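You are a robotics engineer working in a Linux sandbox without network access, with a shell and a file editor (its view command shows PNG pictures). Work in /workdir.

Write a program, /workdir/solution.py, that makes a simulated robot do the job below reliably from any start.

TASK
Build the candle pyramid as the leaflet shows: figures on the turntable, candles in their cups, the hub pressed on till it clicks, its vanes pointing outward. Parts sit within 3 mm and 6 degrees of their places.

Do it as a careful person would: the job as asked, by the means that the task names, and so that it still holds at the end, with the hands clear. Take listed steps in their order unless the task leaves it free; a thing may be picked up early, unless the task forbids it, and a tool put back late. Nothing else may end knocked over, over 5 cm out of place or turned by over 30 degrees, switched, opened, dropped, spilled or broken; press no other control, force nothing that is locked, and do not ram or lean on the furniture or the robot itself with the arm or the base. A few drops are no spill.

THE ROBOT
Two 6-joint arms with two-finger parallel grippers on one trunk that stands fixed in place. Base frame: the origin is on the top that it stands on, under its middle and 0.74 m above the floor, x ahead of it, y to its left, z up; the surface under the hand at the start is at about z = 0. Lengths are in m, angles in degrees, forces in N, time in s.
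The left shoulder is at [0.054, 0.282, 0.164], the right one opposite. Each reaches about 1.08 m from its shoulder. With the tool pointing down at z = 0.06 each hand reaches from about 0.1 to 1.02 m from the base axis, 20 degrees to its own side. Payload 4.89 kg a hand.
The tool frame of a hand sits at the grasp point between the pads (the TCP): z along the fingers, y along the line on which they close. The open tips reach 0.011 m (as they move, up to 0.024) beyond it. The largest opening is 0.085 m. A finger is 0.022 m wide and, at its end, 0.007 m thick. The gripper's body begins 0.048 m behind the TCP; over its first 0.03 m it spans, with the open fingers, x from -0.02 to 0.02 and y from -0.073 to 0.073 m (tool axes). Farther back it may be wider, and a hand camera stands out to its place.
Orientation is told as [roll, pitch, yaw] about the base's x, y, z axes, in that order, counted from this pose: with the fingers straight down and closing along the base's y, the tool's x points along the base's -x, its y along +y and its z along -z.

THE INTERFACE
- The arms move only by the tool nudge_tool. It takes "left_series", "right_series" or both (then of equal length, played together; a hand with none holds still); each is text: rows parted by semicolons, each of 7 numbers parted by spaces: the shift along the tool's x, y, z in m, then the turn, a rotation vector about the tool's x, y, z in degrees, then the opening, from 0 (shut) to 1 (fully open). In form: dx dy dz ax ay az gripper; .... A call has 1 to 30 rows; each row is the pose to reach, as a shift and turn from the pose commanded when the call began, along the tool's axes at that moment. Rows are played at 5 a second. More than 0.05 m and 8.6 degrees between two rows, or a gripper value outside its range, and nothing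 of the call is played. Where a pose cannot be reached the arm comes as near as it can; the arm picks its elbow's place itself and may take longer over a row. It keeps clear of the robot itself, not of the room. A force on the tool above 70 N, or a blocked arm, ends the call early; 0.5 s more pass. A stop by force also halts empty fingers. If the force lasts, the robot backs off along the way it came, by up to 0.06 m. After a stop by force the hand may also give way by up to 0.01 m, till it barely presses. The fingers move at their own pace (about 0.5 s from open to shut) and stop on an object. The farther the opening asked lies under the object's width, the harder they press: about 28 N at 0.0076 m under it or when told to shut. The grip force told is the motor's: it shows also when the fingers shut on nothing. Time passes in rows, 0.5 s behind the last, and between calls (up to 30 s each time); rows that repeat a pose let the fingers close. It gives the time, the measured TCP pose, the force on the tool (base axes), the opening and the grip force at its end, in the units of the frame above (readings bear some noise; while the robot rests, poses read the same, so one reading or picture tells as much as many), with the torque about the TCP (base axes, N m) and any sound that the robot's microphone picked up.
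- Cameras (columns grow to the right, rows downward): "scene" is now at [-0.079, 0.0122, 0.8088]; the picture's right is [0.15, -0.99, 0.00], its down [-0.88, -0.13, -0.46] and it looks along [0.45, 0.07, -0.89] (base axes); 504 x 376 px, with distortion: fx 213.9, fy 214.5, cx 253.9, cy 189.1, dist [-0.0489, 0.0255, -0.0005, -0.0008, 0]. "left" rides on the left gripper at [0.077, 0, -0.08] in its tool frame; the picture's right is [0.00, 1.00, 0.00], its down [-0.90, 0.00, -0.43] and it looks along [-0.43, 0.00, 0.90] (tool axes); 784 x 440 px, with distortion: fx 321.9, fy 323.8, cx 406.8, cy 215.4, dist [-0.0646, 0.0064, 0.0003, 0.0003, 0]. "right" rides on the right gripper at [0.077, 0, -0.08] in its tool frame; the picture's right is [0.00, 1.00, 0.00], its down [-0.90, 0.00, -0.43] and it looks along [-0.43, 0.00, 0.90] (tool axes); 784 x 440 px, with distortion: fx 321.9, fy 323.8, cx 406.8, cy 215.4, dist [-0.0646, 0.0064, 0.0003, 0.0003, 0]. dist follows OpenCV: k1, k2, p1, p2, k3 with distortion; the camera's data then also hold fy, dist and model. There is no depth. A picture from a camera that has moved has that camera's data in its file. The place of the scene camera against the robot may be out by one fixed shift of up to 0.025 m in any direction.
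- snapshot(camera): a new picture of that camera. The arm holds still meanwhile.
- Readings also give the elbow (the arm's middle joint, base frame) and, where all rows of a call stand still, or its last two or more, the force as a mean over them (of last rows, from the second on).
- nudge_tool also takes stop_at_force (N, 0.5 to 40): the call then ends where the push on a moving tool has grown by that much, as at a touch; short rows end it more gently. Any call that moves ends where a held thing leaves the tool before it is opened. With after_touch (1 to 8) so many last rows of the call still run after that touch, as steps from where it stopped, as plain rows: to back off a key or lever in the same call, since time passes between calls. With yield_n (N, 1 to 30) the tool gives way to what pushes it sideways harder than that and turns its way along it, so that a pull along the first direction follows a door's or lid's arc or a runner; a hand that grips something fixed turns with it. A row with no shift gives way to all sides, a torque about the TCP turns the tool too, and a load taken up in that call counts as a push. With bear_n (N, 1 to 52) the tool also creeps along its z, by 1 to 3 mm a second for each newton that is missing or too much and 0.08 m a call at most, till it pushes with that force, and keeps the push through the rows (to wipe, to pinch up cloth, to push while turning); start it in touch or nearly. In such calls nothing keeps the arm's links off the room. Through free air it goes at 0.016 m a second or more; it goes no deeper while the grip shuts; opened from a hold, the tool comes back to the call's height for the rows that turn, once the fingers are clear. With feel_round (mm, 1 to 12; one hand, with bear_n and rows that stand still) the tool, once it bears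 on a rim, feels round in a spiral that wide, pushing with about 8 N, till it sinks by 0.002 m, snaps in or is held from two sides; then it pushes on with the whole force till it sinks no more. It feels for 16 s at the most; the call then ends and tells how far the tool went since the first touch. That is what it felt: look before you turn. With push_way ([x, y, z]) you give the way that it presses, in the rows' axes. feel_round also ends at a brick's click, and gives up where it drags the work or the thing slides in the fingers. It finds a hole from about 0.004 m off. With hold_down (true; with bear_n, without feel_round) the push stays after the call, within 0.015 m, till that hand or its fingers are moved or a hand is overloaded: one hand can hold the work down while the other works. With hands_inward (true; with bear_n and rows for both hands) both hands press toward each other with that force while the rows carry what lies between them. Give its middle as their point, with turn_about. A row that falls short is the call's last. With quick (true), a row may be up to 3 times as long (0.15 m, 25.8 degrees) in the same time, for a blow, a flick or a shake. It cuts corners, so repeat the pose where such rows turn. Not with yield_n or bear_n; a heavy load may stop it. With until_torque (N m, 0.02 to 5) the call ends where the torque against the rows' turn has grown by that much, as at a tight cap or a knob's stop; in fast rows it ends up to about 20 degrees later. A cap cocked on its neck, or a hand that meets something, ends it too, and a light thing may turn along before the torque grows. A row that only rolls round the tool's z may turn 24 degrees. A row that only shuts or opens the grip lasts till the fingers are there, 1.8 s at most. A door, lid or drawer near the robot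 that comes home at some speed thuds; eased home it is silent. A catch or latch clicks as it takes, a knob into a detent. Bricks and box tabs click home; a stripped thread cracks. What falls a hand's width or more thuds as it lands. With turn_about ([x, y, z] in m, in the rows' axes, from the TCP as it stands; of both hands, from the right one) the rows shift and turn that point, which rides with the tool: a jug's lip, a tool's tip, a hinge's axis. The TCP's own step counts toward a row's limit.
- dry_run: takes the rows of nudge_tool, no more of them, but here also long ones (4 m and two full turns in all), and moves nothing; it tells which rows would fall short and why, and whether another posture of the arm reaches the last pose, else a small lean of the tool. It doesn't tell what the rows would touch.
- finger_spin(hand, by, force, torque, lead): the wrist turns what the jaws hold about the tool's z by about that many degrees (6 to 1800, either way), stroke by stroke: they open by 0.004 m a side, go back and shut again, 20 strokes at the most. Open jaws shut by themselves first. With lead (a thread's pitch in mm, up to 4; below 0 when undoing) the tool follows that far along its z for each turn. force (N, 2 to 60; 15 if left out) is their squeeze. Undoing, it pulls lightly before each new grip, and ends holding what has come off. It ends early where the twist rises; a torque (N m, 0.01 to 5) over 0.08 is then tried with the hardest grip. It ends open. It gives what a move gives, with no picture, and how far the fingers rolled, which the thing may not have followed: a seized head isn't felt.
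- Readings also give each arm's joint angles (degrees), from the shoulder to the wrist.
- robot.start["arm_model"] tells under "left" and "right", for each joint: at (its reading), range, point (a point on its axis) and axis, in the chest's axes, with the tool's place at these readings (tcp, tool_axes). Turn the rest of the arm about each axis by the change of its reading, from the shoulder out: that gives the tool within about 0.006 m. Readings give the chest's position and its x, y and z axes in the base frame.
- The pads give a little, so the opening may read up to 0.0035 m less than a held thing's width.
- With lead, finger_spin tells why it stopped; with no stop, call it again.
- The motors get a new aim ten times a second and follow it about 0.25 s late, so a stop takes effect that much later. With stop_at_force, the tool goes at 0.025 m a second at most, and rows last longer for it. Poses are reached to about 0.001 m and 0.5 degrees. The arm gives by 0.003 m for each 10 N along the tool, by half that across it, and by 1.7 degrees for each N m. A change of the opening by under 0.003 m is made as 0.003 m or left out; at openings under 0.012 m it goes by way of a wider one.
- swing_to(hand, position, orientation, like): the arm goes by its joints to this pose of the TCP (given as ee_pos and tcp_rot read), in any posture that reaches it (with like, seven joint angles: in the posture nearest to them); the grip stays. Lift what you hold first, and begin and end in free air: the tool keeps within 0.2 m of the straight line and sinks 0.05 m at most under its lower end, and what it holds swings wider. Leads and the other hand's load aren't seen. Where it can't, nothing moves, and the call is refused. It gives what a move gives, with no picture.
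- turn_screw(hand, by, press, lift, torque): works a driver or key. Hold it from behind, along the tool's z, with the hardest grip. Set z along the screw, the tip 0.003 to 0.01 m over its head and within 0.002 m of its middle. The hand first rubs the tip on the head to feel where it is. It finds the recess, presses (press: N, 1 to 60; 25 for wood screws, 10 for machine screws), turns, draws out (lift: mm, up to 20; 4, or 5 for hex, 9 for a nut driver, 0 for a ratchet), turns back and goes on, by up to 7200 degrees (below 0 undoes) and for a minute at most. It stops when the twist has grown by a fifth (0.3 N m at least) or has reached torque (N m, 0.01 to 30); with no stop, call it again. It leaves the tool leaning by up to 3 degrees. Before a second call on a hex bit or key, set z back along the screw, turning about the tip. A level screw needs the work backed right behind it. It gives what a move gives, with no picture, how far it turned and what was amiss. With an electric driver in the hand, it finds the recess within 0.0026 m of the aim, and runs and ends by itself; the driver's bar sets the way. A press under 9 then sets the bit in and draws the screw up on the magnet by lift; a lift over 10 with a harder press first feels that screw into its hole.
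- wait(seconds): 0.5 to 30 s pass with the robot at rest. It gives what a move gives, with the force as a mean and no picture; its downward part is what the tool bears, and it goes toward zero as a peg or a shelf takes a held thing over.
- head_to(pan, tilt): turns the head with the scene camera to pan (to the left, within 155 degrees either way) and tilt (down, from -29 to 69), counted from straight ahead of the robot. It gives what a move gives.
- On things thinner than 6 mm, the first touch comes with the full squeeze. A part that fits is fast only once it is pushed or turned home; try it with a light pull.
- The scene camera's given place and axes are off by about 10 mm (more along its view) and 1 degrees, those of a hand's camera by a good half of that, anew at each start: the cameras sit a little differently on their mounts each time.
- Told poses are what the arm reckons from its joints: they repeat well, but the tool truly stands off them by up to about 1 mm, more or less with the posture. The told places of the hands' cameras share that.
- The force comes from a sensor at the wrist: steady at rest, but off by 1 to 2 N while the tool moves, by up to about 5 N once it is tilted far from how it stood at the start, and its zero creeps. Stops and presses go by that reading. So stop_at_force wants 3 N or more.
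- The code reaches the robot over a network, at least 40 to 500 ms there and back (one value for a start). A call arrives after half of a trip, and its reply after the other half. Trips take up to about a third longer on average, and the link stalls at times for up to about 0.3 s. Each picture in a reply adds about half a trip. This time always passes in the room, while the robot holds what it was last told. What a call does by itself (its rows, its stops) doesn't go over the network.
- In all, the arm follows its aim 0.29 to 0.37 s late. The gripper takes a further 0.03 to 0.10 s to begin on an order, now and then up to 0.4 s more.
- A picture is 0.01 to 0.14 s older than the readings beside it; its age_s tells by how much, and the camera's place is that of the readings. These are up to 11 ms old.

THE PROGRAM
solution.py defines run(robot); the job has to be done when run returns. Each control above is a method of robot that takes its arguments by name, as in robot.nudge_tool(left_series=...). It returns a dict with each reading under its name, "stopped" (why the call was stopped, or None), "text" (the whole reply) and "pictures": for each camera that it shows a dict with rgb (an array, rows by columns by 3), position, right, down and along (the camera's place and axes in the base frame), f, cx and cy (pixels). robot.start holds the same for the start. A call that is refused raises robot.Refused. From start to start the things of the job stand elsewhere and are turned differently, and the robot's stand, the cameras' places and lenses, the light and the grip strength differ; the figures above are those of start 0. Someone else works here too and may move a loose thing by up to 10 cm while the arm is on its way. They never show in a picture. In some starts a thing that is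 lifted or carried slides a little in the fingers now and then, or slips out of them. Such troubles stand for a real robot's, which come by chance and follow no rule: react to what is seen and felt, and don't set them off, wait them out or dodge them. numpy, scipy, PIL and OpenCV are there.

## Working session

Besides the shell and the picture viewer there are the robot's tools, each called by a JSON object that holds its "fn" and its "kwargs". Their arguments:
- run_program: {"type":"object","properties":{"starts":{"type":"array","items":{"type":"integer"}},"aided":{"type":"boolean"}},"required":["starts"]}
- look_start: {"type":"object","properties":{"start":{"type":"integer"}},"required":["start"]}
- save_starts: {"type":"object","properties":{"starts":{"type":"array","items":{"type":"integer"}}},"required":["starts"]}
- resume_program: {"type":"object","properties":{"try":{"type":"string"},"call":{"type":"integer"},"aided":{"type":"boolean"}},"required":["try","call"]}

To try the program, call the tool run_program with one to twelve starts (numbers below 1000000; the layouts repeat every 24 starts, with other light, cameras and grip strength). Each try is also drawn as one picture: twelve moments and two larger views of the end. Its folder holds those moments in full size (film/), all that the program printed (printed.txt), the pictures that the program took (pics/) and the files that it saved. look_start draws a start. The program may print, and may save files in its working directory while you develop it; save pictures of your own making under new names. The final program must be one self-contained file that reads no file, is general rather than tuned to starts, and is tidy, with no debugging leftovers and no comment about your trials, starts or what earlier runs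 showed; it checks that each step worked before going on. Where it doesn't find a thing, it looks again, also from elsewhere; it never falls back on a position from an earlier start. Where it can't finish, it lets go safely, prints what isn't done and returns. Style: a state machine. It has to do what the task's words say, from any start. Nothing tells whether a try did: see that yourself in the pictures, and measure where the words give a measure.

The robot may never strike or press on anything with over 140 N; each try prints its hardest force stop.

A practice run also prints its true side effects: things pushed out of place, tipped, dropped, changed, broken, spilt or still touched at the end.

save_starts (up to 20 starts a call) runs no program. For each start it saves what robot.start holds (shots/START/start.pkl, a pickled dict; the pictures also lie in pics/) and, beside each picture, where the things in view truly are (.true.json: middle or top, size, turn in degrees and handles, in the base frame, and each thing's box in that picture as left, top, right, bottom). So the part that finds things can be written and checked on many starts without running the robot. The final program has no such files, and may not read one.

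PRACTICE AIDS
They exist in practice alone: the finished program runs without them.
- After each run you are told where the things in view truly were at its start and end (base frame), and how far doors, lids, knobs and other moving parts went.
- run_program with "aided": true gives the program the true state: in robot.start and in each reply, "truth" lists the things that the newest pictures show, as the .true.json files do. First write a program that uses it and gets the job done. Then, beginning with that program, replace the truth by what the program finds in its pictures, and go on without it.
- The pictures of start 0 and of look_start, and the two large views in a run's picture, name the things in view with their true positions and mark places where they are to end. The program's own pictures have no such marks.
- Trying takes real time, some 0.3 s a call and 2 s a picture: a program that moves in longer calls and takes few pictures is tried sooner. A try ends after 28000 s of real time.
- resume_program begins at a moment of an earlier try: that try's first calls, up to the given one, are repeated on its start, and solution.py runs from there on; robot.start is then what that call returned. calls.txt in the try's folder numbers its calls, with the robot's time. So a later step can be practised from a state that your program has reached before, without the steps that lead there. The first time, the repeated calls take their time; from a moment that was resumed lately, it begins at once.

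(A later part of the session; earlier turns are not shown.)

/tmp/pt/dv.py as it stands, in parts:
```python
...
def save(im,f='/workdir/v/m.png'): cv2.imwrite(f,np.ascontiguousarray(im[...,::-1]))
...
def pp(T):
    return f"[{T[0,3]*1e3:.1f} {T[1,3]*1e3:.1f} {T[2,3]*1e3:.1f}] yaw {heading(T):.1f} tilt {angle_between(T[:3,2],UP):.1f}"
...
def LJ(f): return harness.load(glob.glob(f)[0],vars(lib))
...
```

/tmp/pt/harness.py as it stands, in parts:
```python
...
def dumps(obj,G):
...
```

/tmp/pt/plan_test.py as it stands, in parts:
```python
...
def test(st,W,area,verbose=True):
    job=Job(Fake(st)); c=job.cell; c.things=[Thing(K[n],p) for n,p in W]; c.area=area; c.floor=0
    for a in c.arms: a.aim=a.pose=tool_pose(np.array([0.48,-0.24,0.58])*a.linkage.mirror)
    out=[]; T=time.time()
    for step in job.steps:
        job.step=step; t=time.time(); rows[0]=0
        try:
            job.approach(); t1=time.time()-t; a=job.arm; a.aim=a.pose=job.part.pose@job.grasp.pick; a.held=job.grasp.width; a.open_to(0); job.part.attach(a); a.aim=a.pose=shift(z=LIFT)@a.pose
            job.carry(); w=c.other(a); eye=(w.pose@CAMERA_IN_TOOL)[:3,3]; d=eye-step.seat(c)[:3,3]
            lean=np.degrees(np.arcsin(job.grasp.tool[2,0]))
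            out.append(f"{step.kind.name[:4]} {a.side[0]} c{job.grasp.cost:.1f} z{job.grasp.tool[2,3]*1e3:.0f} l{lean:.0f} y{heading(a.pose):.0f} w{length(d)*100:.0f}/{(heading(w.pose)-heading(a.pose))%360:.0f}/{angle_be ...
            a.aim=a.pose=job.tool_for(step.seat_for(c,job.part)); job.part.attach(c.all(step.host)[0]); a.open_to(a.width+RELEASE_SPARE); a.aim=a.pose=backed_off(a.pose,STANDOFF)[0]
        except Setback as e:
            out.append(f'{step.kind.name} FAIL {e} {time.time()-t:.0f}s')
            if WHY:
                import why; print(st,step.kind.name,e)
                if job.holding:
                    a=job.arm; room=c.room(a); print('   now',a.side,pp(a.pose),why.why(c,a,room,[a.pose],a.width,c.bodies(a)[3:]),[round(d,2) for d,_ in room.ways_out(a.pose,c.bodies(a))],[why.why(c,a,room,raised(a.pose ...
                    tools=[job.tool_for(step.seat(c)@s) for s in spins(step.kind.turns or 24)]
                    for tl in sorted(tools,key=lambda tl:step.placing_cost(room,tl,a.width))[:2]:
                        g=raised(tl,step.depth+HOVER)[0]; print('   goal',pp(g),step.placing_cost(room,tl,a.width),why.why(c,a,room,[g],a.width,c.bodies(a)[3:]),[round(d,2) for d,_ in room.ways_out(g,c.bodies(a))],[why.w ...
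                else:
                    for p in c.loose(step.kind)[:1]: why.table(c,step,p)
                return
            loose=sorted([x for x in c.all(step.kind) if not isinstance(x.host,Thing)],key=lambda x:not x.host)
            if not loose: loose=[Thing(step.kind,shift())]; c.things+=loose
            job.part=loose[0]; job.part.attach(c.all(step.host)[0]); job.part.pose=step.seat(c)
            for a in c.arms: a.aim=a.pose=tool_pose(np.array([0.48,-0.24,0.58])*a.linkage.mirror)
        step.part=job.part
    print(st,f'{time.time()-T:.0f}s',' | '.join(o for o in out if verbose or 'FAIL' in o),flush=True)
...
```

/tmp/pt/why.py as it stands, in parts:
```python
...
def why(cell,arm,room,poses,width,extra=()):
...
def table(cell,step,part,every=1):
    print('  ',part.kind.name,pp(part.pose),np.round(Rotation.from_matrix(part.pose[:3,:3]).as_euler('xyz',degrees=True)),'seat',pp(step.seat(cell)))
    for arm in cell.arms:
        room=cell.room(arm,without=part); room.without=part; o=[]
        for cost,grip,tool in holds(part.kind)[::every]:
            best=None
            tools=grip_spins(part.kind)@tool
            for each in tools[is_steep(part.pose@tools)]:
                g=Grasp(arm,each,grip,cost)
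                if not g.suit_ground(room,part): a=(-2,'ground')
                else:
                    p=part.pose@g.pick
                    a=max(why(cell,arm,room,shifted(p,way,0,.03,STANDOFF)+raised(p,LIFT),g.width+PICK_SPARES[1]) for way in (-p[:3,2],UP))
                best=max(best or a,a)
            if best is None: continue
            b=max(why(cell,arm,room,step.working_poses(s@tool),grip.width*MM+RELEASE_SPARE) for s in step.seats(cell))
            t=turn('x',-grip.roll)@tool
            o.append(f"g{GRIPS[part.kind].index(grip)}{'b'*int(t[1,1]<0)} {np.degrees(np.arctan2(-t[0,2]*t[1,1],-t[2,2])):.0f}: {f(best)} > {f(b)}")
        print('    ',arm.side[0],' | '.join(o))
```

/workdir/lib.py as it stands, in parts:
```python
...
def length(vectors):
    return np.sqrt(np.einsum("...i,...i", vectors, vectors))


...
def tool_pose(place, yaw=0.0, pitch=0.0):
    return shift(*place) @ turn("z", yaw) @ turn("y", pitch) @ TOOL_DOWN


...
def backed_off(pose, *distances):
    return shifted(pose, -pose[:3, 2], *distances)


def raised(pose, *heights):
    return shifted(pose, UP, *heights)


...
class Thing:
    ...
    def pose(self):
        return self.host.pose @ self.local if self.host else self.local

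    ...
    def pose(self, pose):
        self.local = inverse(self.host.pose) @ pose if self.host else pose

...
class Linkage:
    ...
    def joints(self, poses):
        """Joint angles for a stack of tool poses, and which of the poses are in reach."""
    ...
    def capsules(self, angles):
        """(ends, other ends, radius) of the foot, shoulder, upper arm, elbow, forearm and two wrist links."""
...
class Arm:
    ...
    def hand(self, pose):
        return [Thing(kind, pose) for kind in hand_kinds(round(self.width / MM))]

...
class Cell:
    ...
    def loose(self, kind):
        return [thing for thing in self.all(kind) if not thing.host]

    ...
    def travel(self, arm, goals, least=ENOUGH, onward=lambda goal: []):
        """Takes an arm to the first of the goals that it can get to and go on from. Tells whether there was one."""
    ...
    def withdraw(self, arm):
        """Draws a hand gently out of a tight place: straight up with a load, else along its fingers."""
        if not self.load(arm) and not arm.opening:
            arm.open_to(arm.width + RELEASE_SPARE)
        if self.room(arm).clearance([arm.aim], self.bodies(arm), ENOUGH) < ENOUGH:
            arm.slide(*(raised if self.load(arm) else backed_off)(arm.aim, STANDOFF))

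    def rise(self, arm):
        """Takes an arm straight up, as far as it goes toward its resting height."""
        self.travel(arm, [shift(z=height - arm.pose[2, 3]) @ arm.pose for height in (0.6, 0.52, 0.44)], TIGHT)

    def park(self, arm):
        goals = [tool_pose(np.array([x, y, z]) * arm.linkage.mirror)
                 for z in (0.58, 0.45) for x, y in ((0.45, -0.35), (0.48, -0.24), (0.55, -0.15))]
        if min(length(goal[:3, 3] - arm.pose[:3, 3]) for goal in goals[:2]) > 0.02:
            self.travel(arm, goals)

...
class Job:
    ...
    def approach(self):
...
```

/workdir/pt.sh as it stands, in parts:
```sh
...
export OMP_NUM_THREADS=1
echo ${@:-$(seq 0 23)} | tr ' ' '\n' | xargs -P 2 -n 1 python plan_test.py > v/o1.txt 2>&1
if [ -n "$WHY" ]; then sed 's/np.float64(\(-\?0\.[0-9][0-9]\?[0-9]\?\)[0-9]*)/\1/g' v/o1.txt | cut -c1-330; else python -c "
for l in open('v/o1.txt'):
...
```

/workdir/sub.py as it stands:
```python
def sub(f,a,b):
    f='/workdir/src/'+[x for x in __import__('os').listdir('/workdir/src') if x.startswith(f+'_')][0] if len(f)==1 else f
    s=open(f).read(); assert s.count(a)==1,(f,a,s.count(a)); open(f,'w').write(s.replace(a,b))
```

```bash
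cd /workdir; cat src/c_vision.py
```

```text
# ---------------------------------------------------------------- vision

# Log red/green, log blue/green and log brightness against the table's: middles and spreads.
COLOURS = {
    "table": ((0.0, 0.0, -0.2), (0.05, 0.06, 0.9)),
    "white": ((0.09, 0.08, 0.0), (0.07, 0.08, 0.9)),
    "snow": ((0.08, 0.07, -0.5), (0.08, 0.09, 1.4)),
    "steel": ((0.07, 0.05, -0.3), (0.1, 0.12, 1.2)),
    "black": ((0.07, 0.1, -1.6), (0.12, 0.12, 0.9)),
    "wood": ((0.3, -0.22, -0.35), (0.14, 0.16, 1.0)),
    "pale wood": ((0.235, -0.155, 0.0), (0.055, 0.08, 0.8)),
    "walnut": ((0.31, -0.11, -1.0), (0.14, 0.13, 0.8)),
    "brass": ((0.35, -0.8, -0.4), (0.3, 0.45, 1.5)),
    "red": ((1.0, 0.05, -1.2), (0.62, 0.25, 1.3)),
    "green": ((-0.31, -0.17, -1.0), (0.2, 0.17, 0.9)),
}


def tints(rgb):
    logs = np.log(rgb + 6.0)
    return np.stack([logs[..., 0] - logs[..., 1], logs[..., 2] - logs[..., 1], logs[..., 1]], -1)


def table_tint(rgb):
    """The colour of the table, which fills the greenest part of a picture from above."""
    pixels = tints(rgb[rgb[..., 1] > 60].astype(np.float32))
    greenness = pixels[:, 0] + pixels[:, 1]
    return np.median(pixels[greenness < np.percentile(greenness, 40)], 0)


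def camera_pose(picture):
    pose = shift(*picture["position"])
    left, _, right = np.linalg.svd(np.array([picture["right"], picture["down"], picture["along"]]).T)
    pose[:3, :3] = left @ right
    return pose


def sample(image, pixels, method=cv2.INTER_CUBIC):
    return cv2.remap(image, pixels.astype(np.float32), None, method, borderMode=cv2.BORDER_REPLICATE)


def convex_loop(flat):
    return cv2.convexHull(np.ascontiguousarray(flat, np.float32), clockwise=True, returnPoints=False).ravel()


def trace(loop, flat, spacing, most):
    """Points of a closed loop, evenly spaced in its flat picture, each with a second point just ahead."""
    ends = np.r_[0.0, np.cumsum(length(np.roll(flat, -1, 0) - flat))]
    count = int(np.clip(ends[-1] / spacing, 6, most))
    places = np.interp((np.arange(count) + 0.5) / count * ends[-1], ends, np.arange(len(ends)))
    index = np.minimum(places.astype(int), len(loop) - 1)
    sides = (np.roll(loop, -1, 0) - loop)[index]
    points = loop[index] + (places - index)[:, None] * sides
    return np.stack([points, points + 1e-4 * unit(sides)], 1)


class Shot:
    """One picture of a hand camera, and the hands as they stood when it was taken."""

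    def __init__(self, picture, mount, table, hands):
        self.told = camera_pose(picture)
        self.pose = self.told @ mount
        self.hands = hands
        self.lens = [float(value) for value in (*map(picture.get, ("f", "fy", "cx", "cy")), *picture["dist"])]
        smooth = cv2.GaussianBlur(picture["rgb"].astype(np.float32), (0, 0), 0.7)
        self.image = (16 * (2.0 * smooth - smooth.mean(2, keepdims=True))).astype(np.int16)
        self.size = np.array(smooth.shape[1::-1])
        colours = tints(smooth) - table
        self.likeness = {name: np.uint8(255 / (1 + length((colours - np.float32(middle)) / np.float32(width)) ** 4))
                         for name, (middle, width) in COLOURS.items()}
        dark = (self.likeness["black"] > 100).astype(np.uint8)
        self.open_view = np.pad(1 - cv2.dilate(cv2.erode(dark, np.ones((23, 23))), np.ones((31, 31)))[1:-1, 1:-1], 1)

    @property
    def frame(self):
        return self.pose

    def local(self, points):
        return (points - self.pose[:3, 3]) @ self.pose[:3, :3]

    def columns_and_rows(self, points):
        view = inverse(self.pose).astype(points.dtype)
        x, y, z = (view[:3, :3] @ points.reshape(-1, 3).T + view[:3, 3:]).reshape((3,) + points.shape[:-1])
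        z = np.maximum(z, 0.002)
        x, y = x / z, y / z
        fx, fy, cx, cy, k1, k2, p1, p2, k3 = self.lens
        r = x * x + y * y
        gain = 1 + r * (k1 + r * (k2 + r * k3)) + 2 * (p1 * y + p2 * x)
        return (x * gain + p2 * r) * fx + cx, (y * gain + p1 * r) * fy + cy

    def project(self, points):
        return np.stack(self.columns_and_rows(points), -1)

    def shows(self, pixels):
        return ((pixels > 3) & (pixels < self.size - 4)).all(-1)

    def glance(self, colour, points):
        """How like a colour the picture is at these points, and whether it shows them."""
        column, row = (np.int32(at.clip(0, size - 1) + 0.5)
                       for at, size in zip(self.columns_and_rows(points), self.size.tolist()))
        index = row * self.size[0] + column
        return self.likeness[colour].take(index) / np.float32(255), self.open_view.take(index)

    def without(self, things, kind):
        """The same picture with the colours of a kind toned down where known things show them."""
        result = copy.copy(self)
        result.likeness = {solid.colour: self.likeness[solid.colour].copy() for solid in kind.solids}
        for thing in things:
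            for loop, colour in self.loops(thing):
                if colour in result.likeness:
                    corners = np.rint(self.project(apply(thing.pose, loop)).clip(-5000, 5000)).astype(np.int32)
                    cv2.fillPoly(result.likeness[colour], [corners], 90)
        return result

    def loops(self, thing, rims=()):
        """The outlines of a thing's solids and the rims that face the camera, with their colours."""
        eye = point(inverse(thing.pose), self.pose[:3, 3])
        for solid in thing.kind.solids:
            local = self.local(apply(thing.pose, solid.corners))
            if local[:, 2].min() > 0.02:
                yield solid.corners[convex_loop(local[:, :2] / local[:, 2:])], solid.colour
        for rim in rims:
            if unit(np.cross(rim[1] - rim[0], rim[2] - rim[1])) @ unit(eye - rim[0]) > 0.2:
                yield rim, ""


def hidden(eyes, points, things):
    """Which points cannot be seen from an eye because of these things."""
    result = np.zeros(len(points), bool)
    rays = points - eyes
    for thing in things:
        share = np.clip(np.sum((thing.middle - eyes) * rays, -1) / np.sum(rays * rays, -1), 0.0, 1.0)
        near = ~result & (length(eyes + share[:, None] * rays - thing.middle) < thing.kind.radius)
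        if near.any():
            origins, local = apply(inverse(thing.pose), (points - rays)[near]), rays[near] @ thing.pose[:3, :3]
            result[near] = np.min([solid.crossing(origins, local) for solid in thing.kind.solids], 0) < 1
    return result


class Edges:
    """The edges that one picture shows along the outline of a thing."""

    def __init__(self, shot, thing, others, reach):
        self.shot, self.thing = shot, thing
        self.points, self.normals, self.colours = self._outline(others, thing.kind.rims if reach < 3 else ())
        self.found, self.weights, self.agreement = np.zeros((0, 2)), np.zeros(0), np.zeros(0)
        if len(self.points):
            self._search(self.colours, reach)

    def _outline(self, others, rims):
        shot, pose = self.shot, self.thing.pose
        traces = [(trace(loop, shot.project(apply(pose, loop)).clip(-500, 1300), 2.5, 160), colour)
                  for loop, colour in shot.loops(self.thing, rims)]
        pairs = np.concatenate([pairs for pairs, _ in traces] + [np.zeros((0, 2, 3))])
        colours = np.array([colour for pairs, colour in traces for _ in pairs], str)
        points, pixels = pairs[:, 0], shot.project(apply(pose, pairs))
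        eye = point(inverse(pose), shot.pose[:3, 3])
        keep = shot.shows(pixels[:, 0])
        for solid in self.thing.kind.solids:
            keep &= solid.crossing(eye, points - eye) > np.where(colours == solid.colour, 9.0, 1.0)
        blockers = [other for other in list(others) + shot.hands if other is not self.thing]
        keep[keep] = ~hidden(shot.pose[:3, 3], apply(pose, points[keep]), blockers)
        normals = unit(pixels[:, 1] - pixels[:, 0]) @ np.array([[0.0, 1.0], [-1.0, 0.0]])
        return points[keep], normals[keep], colours[keep]

    def _search(self, colours, reach):
        pixels = self.shot.project(apply(self.thing.pose, self.points))
        steps = spread(reach + 2, 0.5)
        lines = pixels[:, None] + steps[:, None] * self.normals[:, None]
        slope = length(np.gradient(sample(self.shot.image, lines) / 16, 0.5, axis=1))
        like = np.ones(slope.shape)
        for colour in set(colours) - {""}:
            like[colours == colour] = sample(self.shot.likeness[colour], lines[colours == colour]) / 255
        before, peak, after, inner, outer = slope[:, 3:-5], slope[:, 4:-4], slope[:, 5:-3], like[:, :-8], like[:, 8:]
        steps = steps[4:-4]
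        strength = np.clip((peak - 3) / 12, 0, 1) * (peak >= before) * (peak >= after)
        merit = strength * np.sqrt(peak) * (0.3 + inner) * (1.6 - outer) / (1 + (steps / reach) ** 2)
        best = np.arange(len(pixels)), merit.argmax(1)
        bend = np.minimum(before[best] - 2 * peak[best] + after[best], -1e-6)
        offsets = steps[best[1]] + np.clip(0.25 * (before[best] - after[best]) / bend, -0.5, 0.5)
        self.found = pixels + offsets[:, None] * self.normals
        self.weights = strength[best] * (0.3 + 0.7 * inner[best])
        self.agreement = np.minimum(2 * strength[best], 1) * np.minimum(2 * inner[best], 1) / (1 + (offsets / 1.2) ** 4)

    def contrast(self, poses):
        """How well the outline would part the thing's colours from what lies around, at each of these poses."""
        shot, total = self.shot, np.zeros(len(poses))
        reach = 0.0013 * shot.lens[0] / length(shot.local(self.thing.middle))
        for colour in set(self.colours):
            some = np.flatnonzero(self.colours == colour)[::len(self.points) // 80 + 1]
            pixels = shot.project(np.float32(apply(poses, self.points[some])))
            sides = [np.float32(pixels + side * reach * self.normals[some]) for side in (-1, 1)]
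            inner, outer = (sample(shot.likeness[colour], side, cv2.INTER_NEAREST) / 255 for side in sides)
            step = np.subtract(*(sample(shot.image, side, cv2.INTER_NEAREST) / np.float32(16) for side in sides))
            total += np.sum(np.minimum(length(step) / 30, 1) * inner * (1.6 - outer), 1)
        return total

    def equations(self, movers):
        """The rows, misses and weights of the least-squares problem for small motions of the movers."""
        places = apply(self.thing.pose, self.points)
        pixels = self.shot.project(places + np.r_[np.zeros((1, 3)), 1e-5 * np.eye(3)][:, None])
        misses = np.sum((self.found - pixels[0]) * self.normals, 1)
        slopes = np.sum((pixels[1:] - pixels[0]) * self.normals, 2).T / 1e-5
        rows = np.zeros((len(places), len(movers), 6))
        for index, members in enumerate(movers):
            for member in members:
                sign = self.thing.rides_on(member) - (member is self.shot)
                if sign:
                    axes, pivot = member.frame[:3, :3], member.frame[:3, 3]
                    rows[:, index] = sign * np.c_[slopes @ axes, np.cross(places - pivot, slopes) @ axes]
        return rows.reshape(-1, 6 * len(movers)), misses, np.abs(self.weights)


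def doubt(across, up, tilt, spin):
    """How far something may be from where it is believed to be: millimetres and degrees."""
    return np.r_[np.array([across, across, up]) * MM, np.radians([tilt, tilt, spin])]


RESTING = doubt(4, 0.2, 0.2, 5)
TUMBLED = doubt(4, 2, 3, 5)
LEVEL = doubt(30, 0.05, 0.01, 10)
MOUNT_PLAY = doubt(10, 10, 1, 1)


def looseness(thing):
    """The doubt about a part that is being handled. The crossbar cannot roll between the pads."""
    return doubt(3, 3, 3, 3) * [1, 1, 1, 0.02 if thing.kind is CROSSBAR else 1, 1, 1]


class Fit:
    """Moves things and cameras until the outlines lie on the edges in the pictures.

    freedoms are pairs of a list of things or shots that move as one, and their doubt.
    """

    def __init__(self, freedoms):
        self.movers = [members for members, _ in freedoms]
        self.doubts = np.concatenate([doubts for _, doubts in freedoms])
        self.moved = np.zeros(len(self.doubts))

    def solve(self, edges, tolerance):
        rows, misses, weights = map(np.concatenate, zip(*(each.equations(self.movers) for each in edges)))
        rows, change = rows * self.doubts, np.zeros(len(self.doubts))
        for _ in range(3):
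            weighted = rows.T * weights / (1 + ((misses - rows @ change) / tolerance) ** 2)
            change = np.linalg.solve(weighted @ rows + np.eye(len(change)), weighted @ misses - self.moved)
        self.moved += change
        for members, step in zip(self.movers, (change * self.doubts).reshape(-1, 6)):
            for member in members:
                member.pose = member.frame @ motion(step, np.zeros(3)) @ inverse(member.frame) @ member.pose

    def run(self, things, shots, others, reaches=(5, 3, 1.5)):
        for reach in reaches:
            edges = [Edges(shot, thing, others, reach) for shot in shots for thing in things]
            self.solve(edges, reach / 3)
        return edges


def agreement(thing, shots, others, trust=0.0):
    """The share of a thing's visible outline that the pictures bear out; trust where they do not show it."""
    scores = [score for shot in shots for score in Edges(shot, thing, others, 2).agreement]
    return np.mean(scores + [trust] * 10)


def support(thing, shots, others):
    """The points of a thing's outline that the pictures bear out, less a little for each that they do not."""
    return sum(np.sum(Edges(shot, thing, others, 2).agreement - 0.2) for shot in shots)


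def is_gone(thing, shots, others):
    return agreement(thing, shots, others, trust=1.5) < 0.65 * thing.kind.convincing


def probes(kind, pose):
    """For each colour, points of a thing that show it (weights over 0); for the first, also points that do not."""
    dice, table = np.random.default_rng(0), {}
    up = pose[2, :3]
    for solid in kind.solids:
        count = int(np.clip(np.sqrt(solid.area) / 0.006, 4, 16))
        first, second = dice.choice(solid.corners, (2, count))
        inside = 0.2 * solid.middle + 0.8 * (first + dice.random((count, 1)) * (second - first))
        loop = solid.corners[convex_loop(apply(pose, solid.corners)[:, :2])]
        pairs = trace(loop, apply(pose, loop)[:, :2], 0.015, 16)
        beside = pairs[:, 0] + (0.005 + 0.03 * np.sqrt(solid.area)) * unit(np.cross(up, pairs[:, 1] - pairs[:, 0]))
        for other in kind.solids:
            if other.colour == solid.colour:
                beside = beside[np.isinf(other.crossing(beside + up, -up[None]))]
        for points, sign in ((inside, 1.0), (beside, -0.7))[:1 + (solid.colour == kind.solids[0].colour)]:
            table.setdefault(solid.colour, []).extend(np.r_[at, sign * count / len(points)] for at in points)
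    return {colour: np.array(rows) for colour, rows in table.items()}


def resemblance(kind, poses, shots):
    """How well the colours in the pictures go with a thing at each of these poses, from -1 to 1."""
    total, seen = np.zeros(len(poses)), np.zeros(len(poses))
    for colour, rows in probes(kind, poses[0]).items():
        weights = np.float32(rows[:, 3])
        seen += 0.5 * np.abs(weights).sum()
        for some in np.array_split(np.arange(len(poses)), len(poses) // 300 + 1):
            points = np.float32(apply(poses[some], rows[:, :3]))
            for shot in shots:
                like, shown = shot.glance(colour, points)
                total[some] += ((2 * like - 1) * shown) @ weights
                seen[some] += shown @ np.abs(weights)
    return total / seen


def most_alike(thing, steps, pivot, shots, riders=()):
    """Moves a thing by that one of the steps which suits its colours, and those of its riders, best."""
    moves = motion(np.r_[np.zeros((1, 6)), steps], pivot)
    scores = sum(resemblance(each.kind, moves @ each.pose, shots) for each in (thing, *riders))
    thing.pose = moves[scores.argmax()] @ thing.pose


def level_steps(places, yaws):
    return np.array([[x, y, 0, 0, 0, np.radians(yaw)] for x, y in places for yaw in yaws]).reshape(-1, 6)


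def guesses(kind, rest, shots, area, count):
    """The likeliest poses, by colour, of things that rest in this way within an area (low, high)."""
    key = kind.solids[0]
    middle = point(rest, key.middle)
    width = min(cv2.minAreaRect(apply(rest, key.corners)[:, :2].astype(np.float32))[1])
    step = np.clip(width / 5, 0.003, 0.012)
    grid = np.stack(np.meshgrid(*map(np.arange, *area, (step, step)), middle[2]), -1, dtype=np.float32)[:, :, 0]
    like, shown = np.array([shot.glance(key.colour, grid) for shot in shots]).swapaxes(0, 1)
    evidence = cv2.blur((like * shown).sum(0) / (shown.sum(0) + 0.2), (int(0.5 * width / step) | 1,) * 2).ravel()
    upright = abs(rest[2, 2]) > 0.999
    period = 360 if not upright else 360 / kind.turns if kind.turns else 1
    swing = np.clip(np.degrees(1.5 * step / length((apply(rest, kind.corners) - middle)[:, :2]).max()), 6, 15)
    yaws = np.arange(0, period, swing)
    places = grid.reshape(-1, 3)[np.argsort(-evidence)[:min(60000 // len(yaws), np.sum(evidence > 0.35))]] - middle
    poses = np.tile(motion(level_steps([(0, 0)], yaws), middle) @ rest, (len(places), 1, 1))
    poses[:, :3, 3] += np.repeat(places, len(yaws), 0)
    scores = resemblance(kind, poses, shots) if len(poses) else np.zeros(1)
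    for _ in range(count):
        if scores.max() < 0.1:
            return
        thing = Thing(kind, poses[scores.argmax()])
        scores[length(apply(poses, key.middle[None])[:, 0] - point(thing.pose, key.middle)) < max(width, 0.02)] = 0
        finer = level_steps(itertools.product(spread(step, step / 3), repeat=2), spread(swing, swing / 3))
        most_alike(thing, finer, point(thing.pose, key.middle), shots)
        yield thing


def best_agreeing(thing, poses, shots, others):
    """Puts a thing at that one of the poses which suits the edges best."""
    rest = [other for other in others if other is not thing]
    thing.pose = max(poses, key=lambda pose: agreement(Thing(thing.kind, pose), shots, rest))


def find_spin(thing, shots, others):
    """Tells by the edges how a thing whose outline is round is turned about its own axis."""
    step = {BASE: 90, HUB: 6, TURNTABLE: 5}.get(thing.kind)
    if step:
        near = sorted((shot for shot in shots if shot.shows(shot.project(thing.middle))),
                      key=lambda shot: length(shot.local(thing.middle)))[:3]
        angles = sorted(spread(180 / thing.kind.turns, step)[1:], key=abs)
        best_agreeing(thing, [thing.pose @ turn("z", angle) for angle in angles], near, others)


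def settle(thing, shots, others, doubts, reaches=(5, 3, 1.5)):
    """Fits one thing to the pictures, and tells how well it agrees with them."""
    Fit([([thing], doubts)]).run([thing], shots, others, reaches)
    return agreement(thing, shots, others)


def find_slid(thing, tool, shots, others):
    """Moves a held thing to where it has slid or swung between the pads, if clearly more edges speak for that."""
    others = [other for other in others if other is not thing]
    slides = np.array(list(itertools.product(spread(0.012, 0.002), spread(0.02, 0.002), spread(0.8, 0.06))))
    steps = np.c_[slides[:, :2] @ tool[:3, [0, 2]].T, np.outer(slides[:, 2] ** 3 + slides[:, 2] / 5, tool[:3, 1])]
    poses = motion(steps, tool[:3, 3]) @ thing.pose
    scores = sum(Edges(shot, thing, others, 3).contrast(poses) for shot in shots)
    best, share = 1.05 * support(thing, shots, others), agreement(thing, shots, others)
    for _ in range(4):
        trial = Thing(thing.kind, poses[scores.argmax()])
        scores[length((slides - slides[scores.argmax()]) / [0.004, 0.004, 0.3]) < 1] = 0
        Fit([([trial], looseness(thing))]).run([trial], shots, others, (6, 4, 2.5, 1.5))
        if (score := support(trial, shots, others)) > best and agreement(trial, shots, others) > share:
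            thing.pose, best = trial.pose, score


def overlap(thing, other):
    middle = apply(inverse(other.pose) @ thing.pose, thing.kind.solids[0].middle[None])
    return min(solid.distance(middle)[0] for solid in other.kind.solids) < (5 if thing.kind is other.kind else 1) * MM


def is_borne(thing, others):
    """Whether a thing touches the table or another thing."""
    skin = apply(thing.pose, thing.kind.skin)
    gaps = [solid.distance(apply(inverse(other.pose), skin)).min() for other in others for solid in other.kind.solids]
    return abs(min([skin[:, 2].min(), *gaps])) < 0.003


def tumbled(thing, shots):
    """A copy of a thing, lifted and tipped as its colours suggest."""
    thing = Thing(thing.kind, thing.pose)
    for size in (1.0, 0.6, 0.3):
        most_alike(thing, DICE.normal(size=(1500, 6)) * doubt(5, 6, 12, 8) * size, thing.middle, shots)
    return thing


def search(kind, shots, area, others, count=1, fallen=False):
    """Up to so many things of one kind that the pictures show in an area, besides the known ones.

    A fallen thing may lie on its side, on top of something or against it.
    """
    found, rests, doubts = [], kind.stands, RESTING
    if fallen:
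        rests, doubts = [each for rest in kind.stands + kind.lies for each in raised(rest, 0.0, 0.02)], TUMBLED
    reaches = [reach for reach in (20, 13, 9) if reach < 170 * kind.radius] + [6, 4, 3]
    for toned_down, spare in ((True, 2), (False, 2), (True, 8), (False, 16))[:2 if fallen else 4]:
        fresh = [shot.without(others + found, kind) for shot in shots] if toned_down else shots
        things = [thing for rest in rests for thing in guesses(kind, rest, fresh, area, kind.count + spare)]
        things += [tumbled(thing, fresh) for thing in things if fallen]
        scores = [settle(thing, shots, others + found, doubts, reaches) for thing in things]
        for score, thing in sorted(zip(scores, things), key=lambda find: -find[0] - (fallen and is_borne(find[1], others))):
            if score > 0.6 * kind.convincing and not any(overlap(thing, other) for other in others + found):
                find_spin(thing, shots, others)
                if settle(thing, shots, others + found, doubts, (2, 1.5)) > kind.convincing:
                    found.append(thing)
                if len(found) == count:
                    return found
    return found


def calibrate(views, area):
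    """The base, and how each camera truly sits, from pictures of the base: a list for each camera."""
    edges = []
    for shot in sum(views, []):
        for base in guesses(BASE, shift(), [shot], area, 1):
            settle(base, [shot], [], doubt(10, 15, 1.5, 10), (6, 4, 3))
            find_spin(base, [shot], [])
            if settle(base, [shot], [], doubt(10, 15, 1.5, 10)) > 0.65:
                edges.append(Edges(shot, base, [], 2))
    if any(sum(each.shot in shots for each in edges) < 3 for shots in views):
        return None
    base = Thing(BASE, edges[0].thing.pose)
    base.pose = aligned(base.pose, shift(*base.pose[:2, 3]))
    for each in edges:
        if each.thing.pose[:, 0] @ base.pose[:, 0] < 0:
            each.points = apply(turn("z", 180), each.points)
        each.thing = base
    fit = Fit([([base], LEVEL)] + [(shots, MOUNT_PLAY) for shots in views])
    for tolerance in (30, 10):
        fit.solve(edges, tolerance)
    fit.run([base], [each.shot for each in edges], [], (3, 2, 1.5))
    return base


def refine_mounts(views, things):
    """Calibrates the cameras more finely, on all the things whose shapes are well known."""
    marks = [thing for thing in things if thing.kind is not LEAFLET]
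    freedoms = [([thing], LEVEL if thing.kind is BASE else doubt(4, 0.3, 0.5, 5)) for thing in marks]
    Fit(freedoms + [(shots, MOUNT_PLAY) for shots in views]).run(marks, sum(views, []), things, (3, 2, 1.5))


def table_area(shots):
    """The nearest right and the farthest left corner of the table."""
    grid = np.stack(np.meshgrid(np.arange(-0.2, 1.1, 0.005), np.arange(-1.0, 1.0, 0.005), 0.0), -1)[:, :, 0]
    votes = sum(np.prod(shot.glance("table", grid), 0) > 0.5 for shot in shots)
    top = cv2.morphologyEx((votes > 0).astype(np.uint8), cv2.MORPH_OPEN, np.ones((7, 7)))
    return np.percentile(grid[top > 0, :2], (0.5, 99.5), axis=0)
```

```bash
cd /workdir; for i in $(seq 56); do [ -s /tmp/pt/out.txt ] && break; sleep 10; done; cat /tmp/pt/out.txt | cut -c1-300
```

```text
1 117s turn l c0.5 z186 l-15 y58 w23/257 | 
0 123s turn l c0.1 z186 l-15 y175 w23/95 | vane r c3.6 z37 l-30 y-170 w27/260/62 10+1s
3 112s turn r c1.1 z186 l-15 y-175 w23/2 | vane l c4.2 z38 l-7 y35 w27/265/62 5+1s
2 150s turn l c1.9 z105 l-45 y0 w23/255/ | 
5 94s turn l c0.2 z186 l-15 y13 w23/272/ | 
4 177s turn l c3.7 z104 l-53 y142 w27/27 | vane r c6.2 z36 l38 y-143 w32/233/62 10+1s | vane FAIL there is no way to the seat 29s
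6 125s turn l c0.4 z186 l-15 y29 w23/271 | 
7 156s turn r c2.9 z105 l-45 y-109 w23/2 | vane r c6.3 z36 l-38 y116 w32/289/62 11+1s
8 98s turn l c1.0 z184 l-30 y45 w23/270/ | 
9 161s turn l c0.3 z186 l-15 y37 w23/263 | 
10 155s turn l c2.1 z105 l-45 y120 w23/2 | 
12 105s turn r c1.1 z186 l-15 y-175 w23/ | 
11 114s turn r c0.2 z186 l-15 y-7 w23/97 | 
14 101s turn l c1.7 z183 l-38 y45 w23/27 | 
13 121s turn l c2.1 z104 l-53 y171 w23/9 | 
15 123s turn l c1.0 z184 l-30 y22 w23/26 | 
16 132s turn l c2.1 z182 l-45 y49 w23/26 | vane r c4.1 z36 l-30 y-86 w27/266/62 9+3s
18 97s turn l c0.1 z186 l-15 y3 w23/267/ | 
17 135s turn l c2.8 z102 l-60 y46 w23/10 | 
20 133s turn r c1.7 z186 l-15 y-136 w23/ | vane r c4.6 z37 l30 y-151 w38/241/63 7+1s
19 146s turn l c0.2 z186 l-15 y167 w23/1 | 
21 103s turn r c1.4 z186 l-15 y-14 w23/8 | 
22 127s turn l c0.2 z186 l-15 y179 w23/9 | 
23 140s turn l c0.3 z186 l-15 y17 w23/26 | 
```

```bash
cd /workdir; export OMP_NUM_THREADS=1; python - <<'EOF'
from sub import sub
sub('plan_test.py','''            job.approach(); t1=''','''            job.approach()
            if job.grasp.stopover is not None:
                out.append(f'{step.kind.name[:4]} STOPOVER c9{job.grasp.cost:.1f}'); job.part.pose=job.grasp.stopover; job.approach()
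            t1=''')
EOF
cp vw/*.pkl v/; python plan_test.py 4 | tr '|' '\n' | tail -9
```

```text
 cand l c0.2 z59 l-30 y-8 w27/263/62 1+1s 
 hub r c0.5 z27 l-22 y-8 w23/203/61 2+2s 
 vane r c6.2 z36 l38 y-143 w32/233/62 9+1s 
 vane STOPOVER c93.3 
 vane r c3.4 z38 l-7 y-133 w23/103/61 32+1s 
 vane r c2.2 z39 l0 y-83 w27/98/62 4+1s 
 vane r c2.1 z39 l0 y97 w27/98/62 4+3s 
 vane FAIL there is no way to take the vane 181s 
 vane r c1.9 z39 l0 y157 w27/263/62 1+1s
```

```bash
cd /workdir; export OMP_NUM_THREADS=1; python - <<'EOF'
from sub import sub
sub('why.py','''            o.append(f"g{''','''            if min(best[0],b[0])>-0.012 or (best[0]>0 and b[0]>-.5): o.append(f"g{''')
sub('plan_test.py','for p in c.loose(step.kind)[:1]:','for p in c.loose(step.kind):')
EOF
WHY=1 python plan_test.py 4 | cut -c1-1500
```

```text
4 vane there is no way to take the vane
   vane [72.6 -199.7 17.4] yaw 17.6 tilt 15.5 [-4. 15. 18.] seat [289.3 -59.2 217.4] yaw 157.4 tilt 0.0
     r 
     l g0 -0: 1fore-things > -79palm2/robot | g0b 0: 1fore-things > -79palm2/robot | g0b 7: 4fore-things > -99palm2/robot | g0b 23: 3palm1/robot > -72palm3/robot | g1b 0: 3wr1-things > -95palm2/robot | g1b 7: 1fore-things > -99palm2/robot
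   vane [368.7 -311.5 17.7] yaw -1.2 tilt 16.2 [-4. 16. -1.] seat [289.3 -59.2 217.4] yaw 157.4 tilt 0.0
     r g0 -38: -5upper-things > 8 | g0 -30: -4upper-things > 14 | g0 -23: -4upper-things > 14 | g0 -15: -4upper-things > 12 | g0 -7: -4upper-things > 4wr2-things | g0 7: 8 > -56palm1/robot | g0 15: 9 > -99palm1/robot | g0 23: 6upper-things > -99palm2/robot | g1 -30: -1upper-things > 0pads0/hub | g1 -23: -2upper-things > 0pads0/vane | g1 -15: -4upper-things > 0pads0/vane | g1 -7: -4upper-things > 0pads0/vane | g1 -0: -4upper-things > -12wr2-things | g1 7: 5upper-things > -41wr2-things | g1 15: 11 > -99palm1/robot | g1 23: 6 > -99palm2/robot | g1 30: 6upper-things > -99palm2/robot | g1 38: 6 > -99palm3/robot | g1 45: 9 > -68wr1-things | g1 53: 11 > -71fore-things
     l g0b -15: 4wr1-things > -40links1/robot | g0b -7: 12 > -47palm3/robot | g0 7: 12 > -47palm3/robot | g0 15: 4wr1-things > -40links1/robot | g1b -15: 10 > -40links1/robot | g1b -7: 7 > -57palm2/robot | g1 7: 7 > -57palm2/robot | g1 15: 10 > -40links1/robot
```

```bash
cd /workdir; export OMP_NUM_THREADS=1; python - <<'EOF'
from sub import sub
sub('plan_test.py','''                import why; print(st,step.kind.name,e)''','''                import why; print(st,step.kind.name,e,[pp(a.pose) for a in c.arms]); job.robot=None
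                for a in c.arms: a.robot=None
                open('v/fail.pkl','wb').write(harness.dumps(job,vars(lib))); return''')
EOF
WHY=1 python plan_test.py 4 | cut -c1-1500; cat > t.py <<'EOF'
from dv import *
import why,top
j=LJ('v/fail.pkl'); c=j.cell; caps=[]
for a in c.arms:
    room=c.room(a); print(a.side,np.degrees(a.linkage.joints(a.pose[None])[0]),why.why(c,a,room,[a.pose],a.width),[why.why(c,a,room,raised(a.pose,h),a.width) for h in (.05,.1,.18,.26)],[why.why(c,a,room,backed_off(a.pose,h),a.width) for h in (.05,.1,.18,.26)])
    goals = [tool_pose(np.array([x, y, z]) * a.linkage.mirror) for z in (0.58, 0.45) for x, y in ((0.45, -0.35), (0.48, -0.24), (0.55, -0.15))]
    print([why.why(c,a,room,[g],a.width) for g in goals])
    caps+=[(p[0],q[0],r) for p,q,r in a.linkage.capsules(a.linkage.joints(a.pose[None])[0])]
save(top.top(c.things+[t for a in c.arms for t in a.hand(a.pose)],c.area,caps))
EOF
python t.py | sed 's/np.float64//g; s/\(0\.[0-9][0-9][0-9]\)[0-9]*/\1/g'
```

```text
4 vane there is no way to take the vane ['[310.0 -100.9 326.4] yaw 97.4 tilt 180.0', '[185.8 -115.9 333.4] yaw -165.0 tilt 140.0']
right [[ 32.6066 -14.8952 105.8116  90.924  89.9988 115.1761]] ((0.036), 'wr2-things') [((0.058), 'wr2-things'), (0.06, 'links'), (0.06, 'links'), ((0.045), 'upper-things')] [((0.058), 'wr2-things'), (0.06, 'links'), (0.06, 'links'), ((0.045), 'upper-things')]
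[((-0.007), 'upper-things'), ((-0.002), 'upper-things'), ((0.002), 'upper-things'), ((-0.009), 'upper-things'), ((0.003), 'upper-things'), ((-0.006), 'upper-things')]
left [[ 78.9777   9.9413  88.5534  95.1634 129.8843  95.1867]] ((0.036), 'wr1-things') [((0.030), 'wr1-things'), ((-0.006), 'palm0/robot'), ((-0.075), 'pads0/robot'), ((-0.206), 'pads0/robot')] [((0.029), 'wr1-things'), ((0.024), 'wr2-things'), ((-0.008), 'wr2-things'), ((-0.048), 'wr1-things')]
[((0.011), 'wr1-wall'), ((0.052), 'elbow-wall'), (0.06, 'links'), ((0.011), 'wr1-wall'), ((0.045), 'elbow-wall'), (0.06, 'links')]
```

View /workdir/v/m.png

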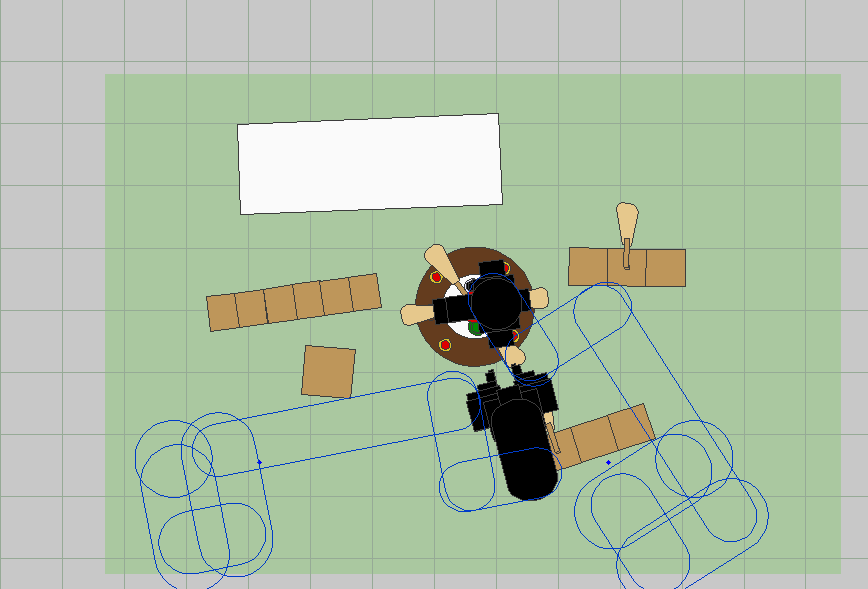

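```bash
cd /workdir; export OMP_NUM_THREADS=1; python - <<'EOF'
from sub import sub
sub('g','''        goals = [tool_pose(np.array([x, y, z]) * arm.linkage.mirror)
                 for z in (0.58, 0.45) for x, y in ((0.45, -0.35), (0.48, -0.24), (0.55, -0.15))]
        if min(length(goal[:3, 3] - arm.pose[:3, 3]) for goal in goals[:2]) > 0.02:
            self.travel(arm, goals)
''','''        goals = [tool_pose(np.array([x, y, z]) * arm.linkage.mirror)
                 for z in (0.58, 0.45) for x, y in ((0.45, -0.35), (0.48, -0.24), (0.55, -0.15), (0.58, -0.48))]
        if min(length(goal[:3, 3] - arm.pose[:3, 3]) for goal in goals[:2]) > 0.02 and not self.travel(arm, goals):
            self.rise(arm)

    def park_both(self):
        """Takes both arms out of the way; one of them may first have to let the other pass."""
        for arm in self.arms * 2:
            self.park(arm)
''')
sub('j','''        cell = self.cell
        for arm in cell.arms:
            cell.park(arm)
        for self.part''','''        cell = self.cell
        cell.park_both()
        for self.part''')
sub('j','''            self.cell.withdraw(arm)
            self.cell.park(arm)
''','''            self.cell.withdraw(arm)
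        self.cell.park_both()
''')
EOF
./build.sh; python plan_test.py 4 | tr '|' '\n' | tail -8; cat build.sh dev.sh
```

```text
 hub r c0.5 z27 l-22 y-8 w23/203/61 2+2s 
 vane r c6.2 z36 l38 y-143 w32/233/62 8+1s 
 vane STOPOVER c93.3 
 vane r c3.4 z38 l-7 y-133 w23/103/61 31+1s 
 vane r c2.2 z39 l0 y-83 w27/98/62 4+1s 
 vane r c2.1 z39 l0 y97 w27/98/62 3+3s 
 vane r c1.9 z39 l0 y-23 w27/68/62 35+1s 
 vane r c1.8 z39 l0 y157 w27/263/62 1+1s
#!/bin/bash
cd /workdir
cat src/[a-z]_*.py > ${1:-lib.py}
#!/bin/bash
# dev.sh [resume-pickle] [stop-expression]
cd /workdir; ./build.sh; ./build.sh solution.py
R=None; [ -n "$1" ] && R="'/workdir/$1'"
cat >> solution.py <<F


def run(robot):
    import sys; sys.path.insert(0,'/workdir')
    import harness; harness.drive(robot,globals(),$R,lambda job:${2:-False})
F
```

```bash
cd /workdir; mv drop.txt drop.off; cp -r src src_031; ./build.sh solution.py; python -c "import solution"
```

```text
(no output)
```

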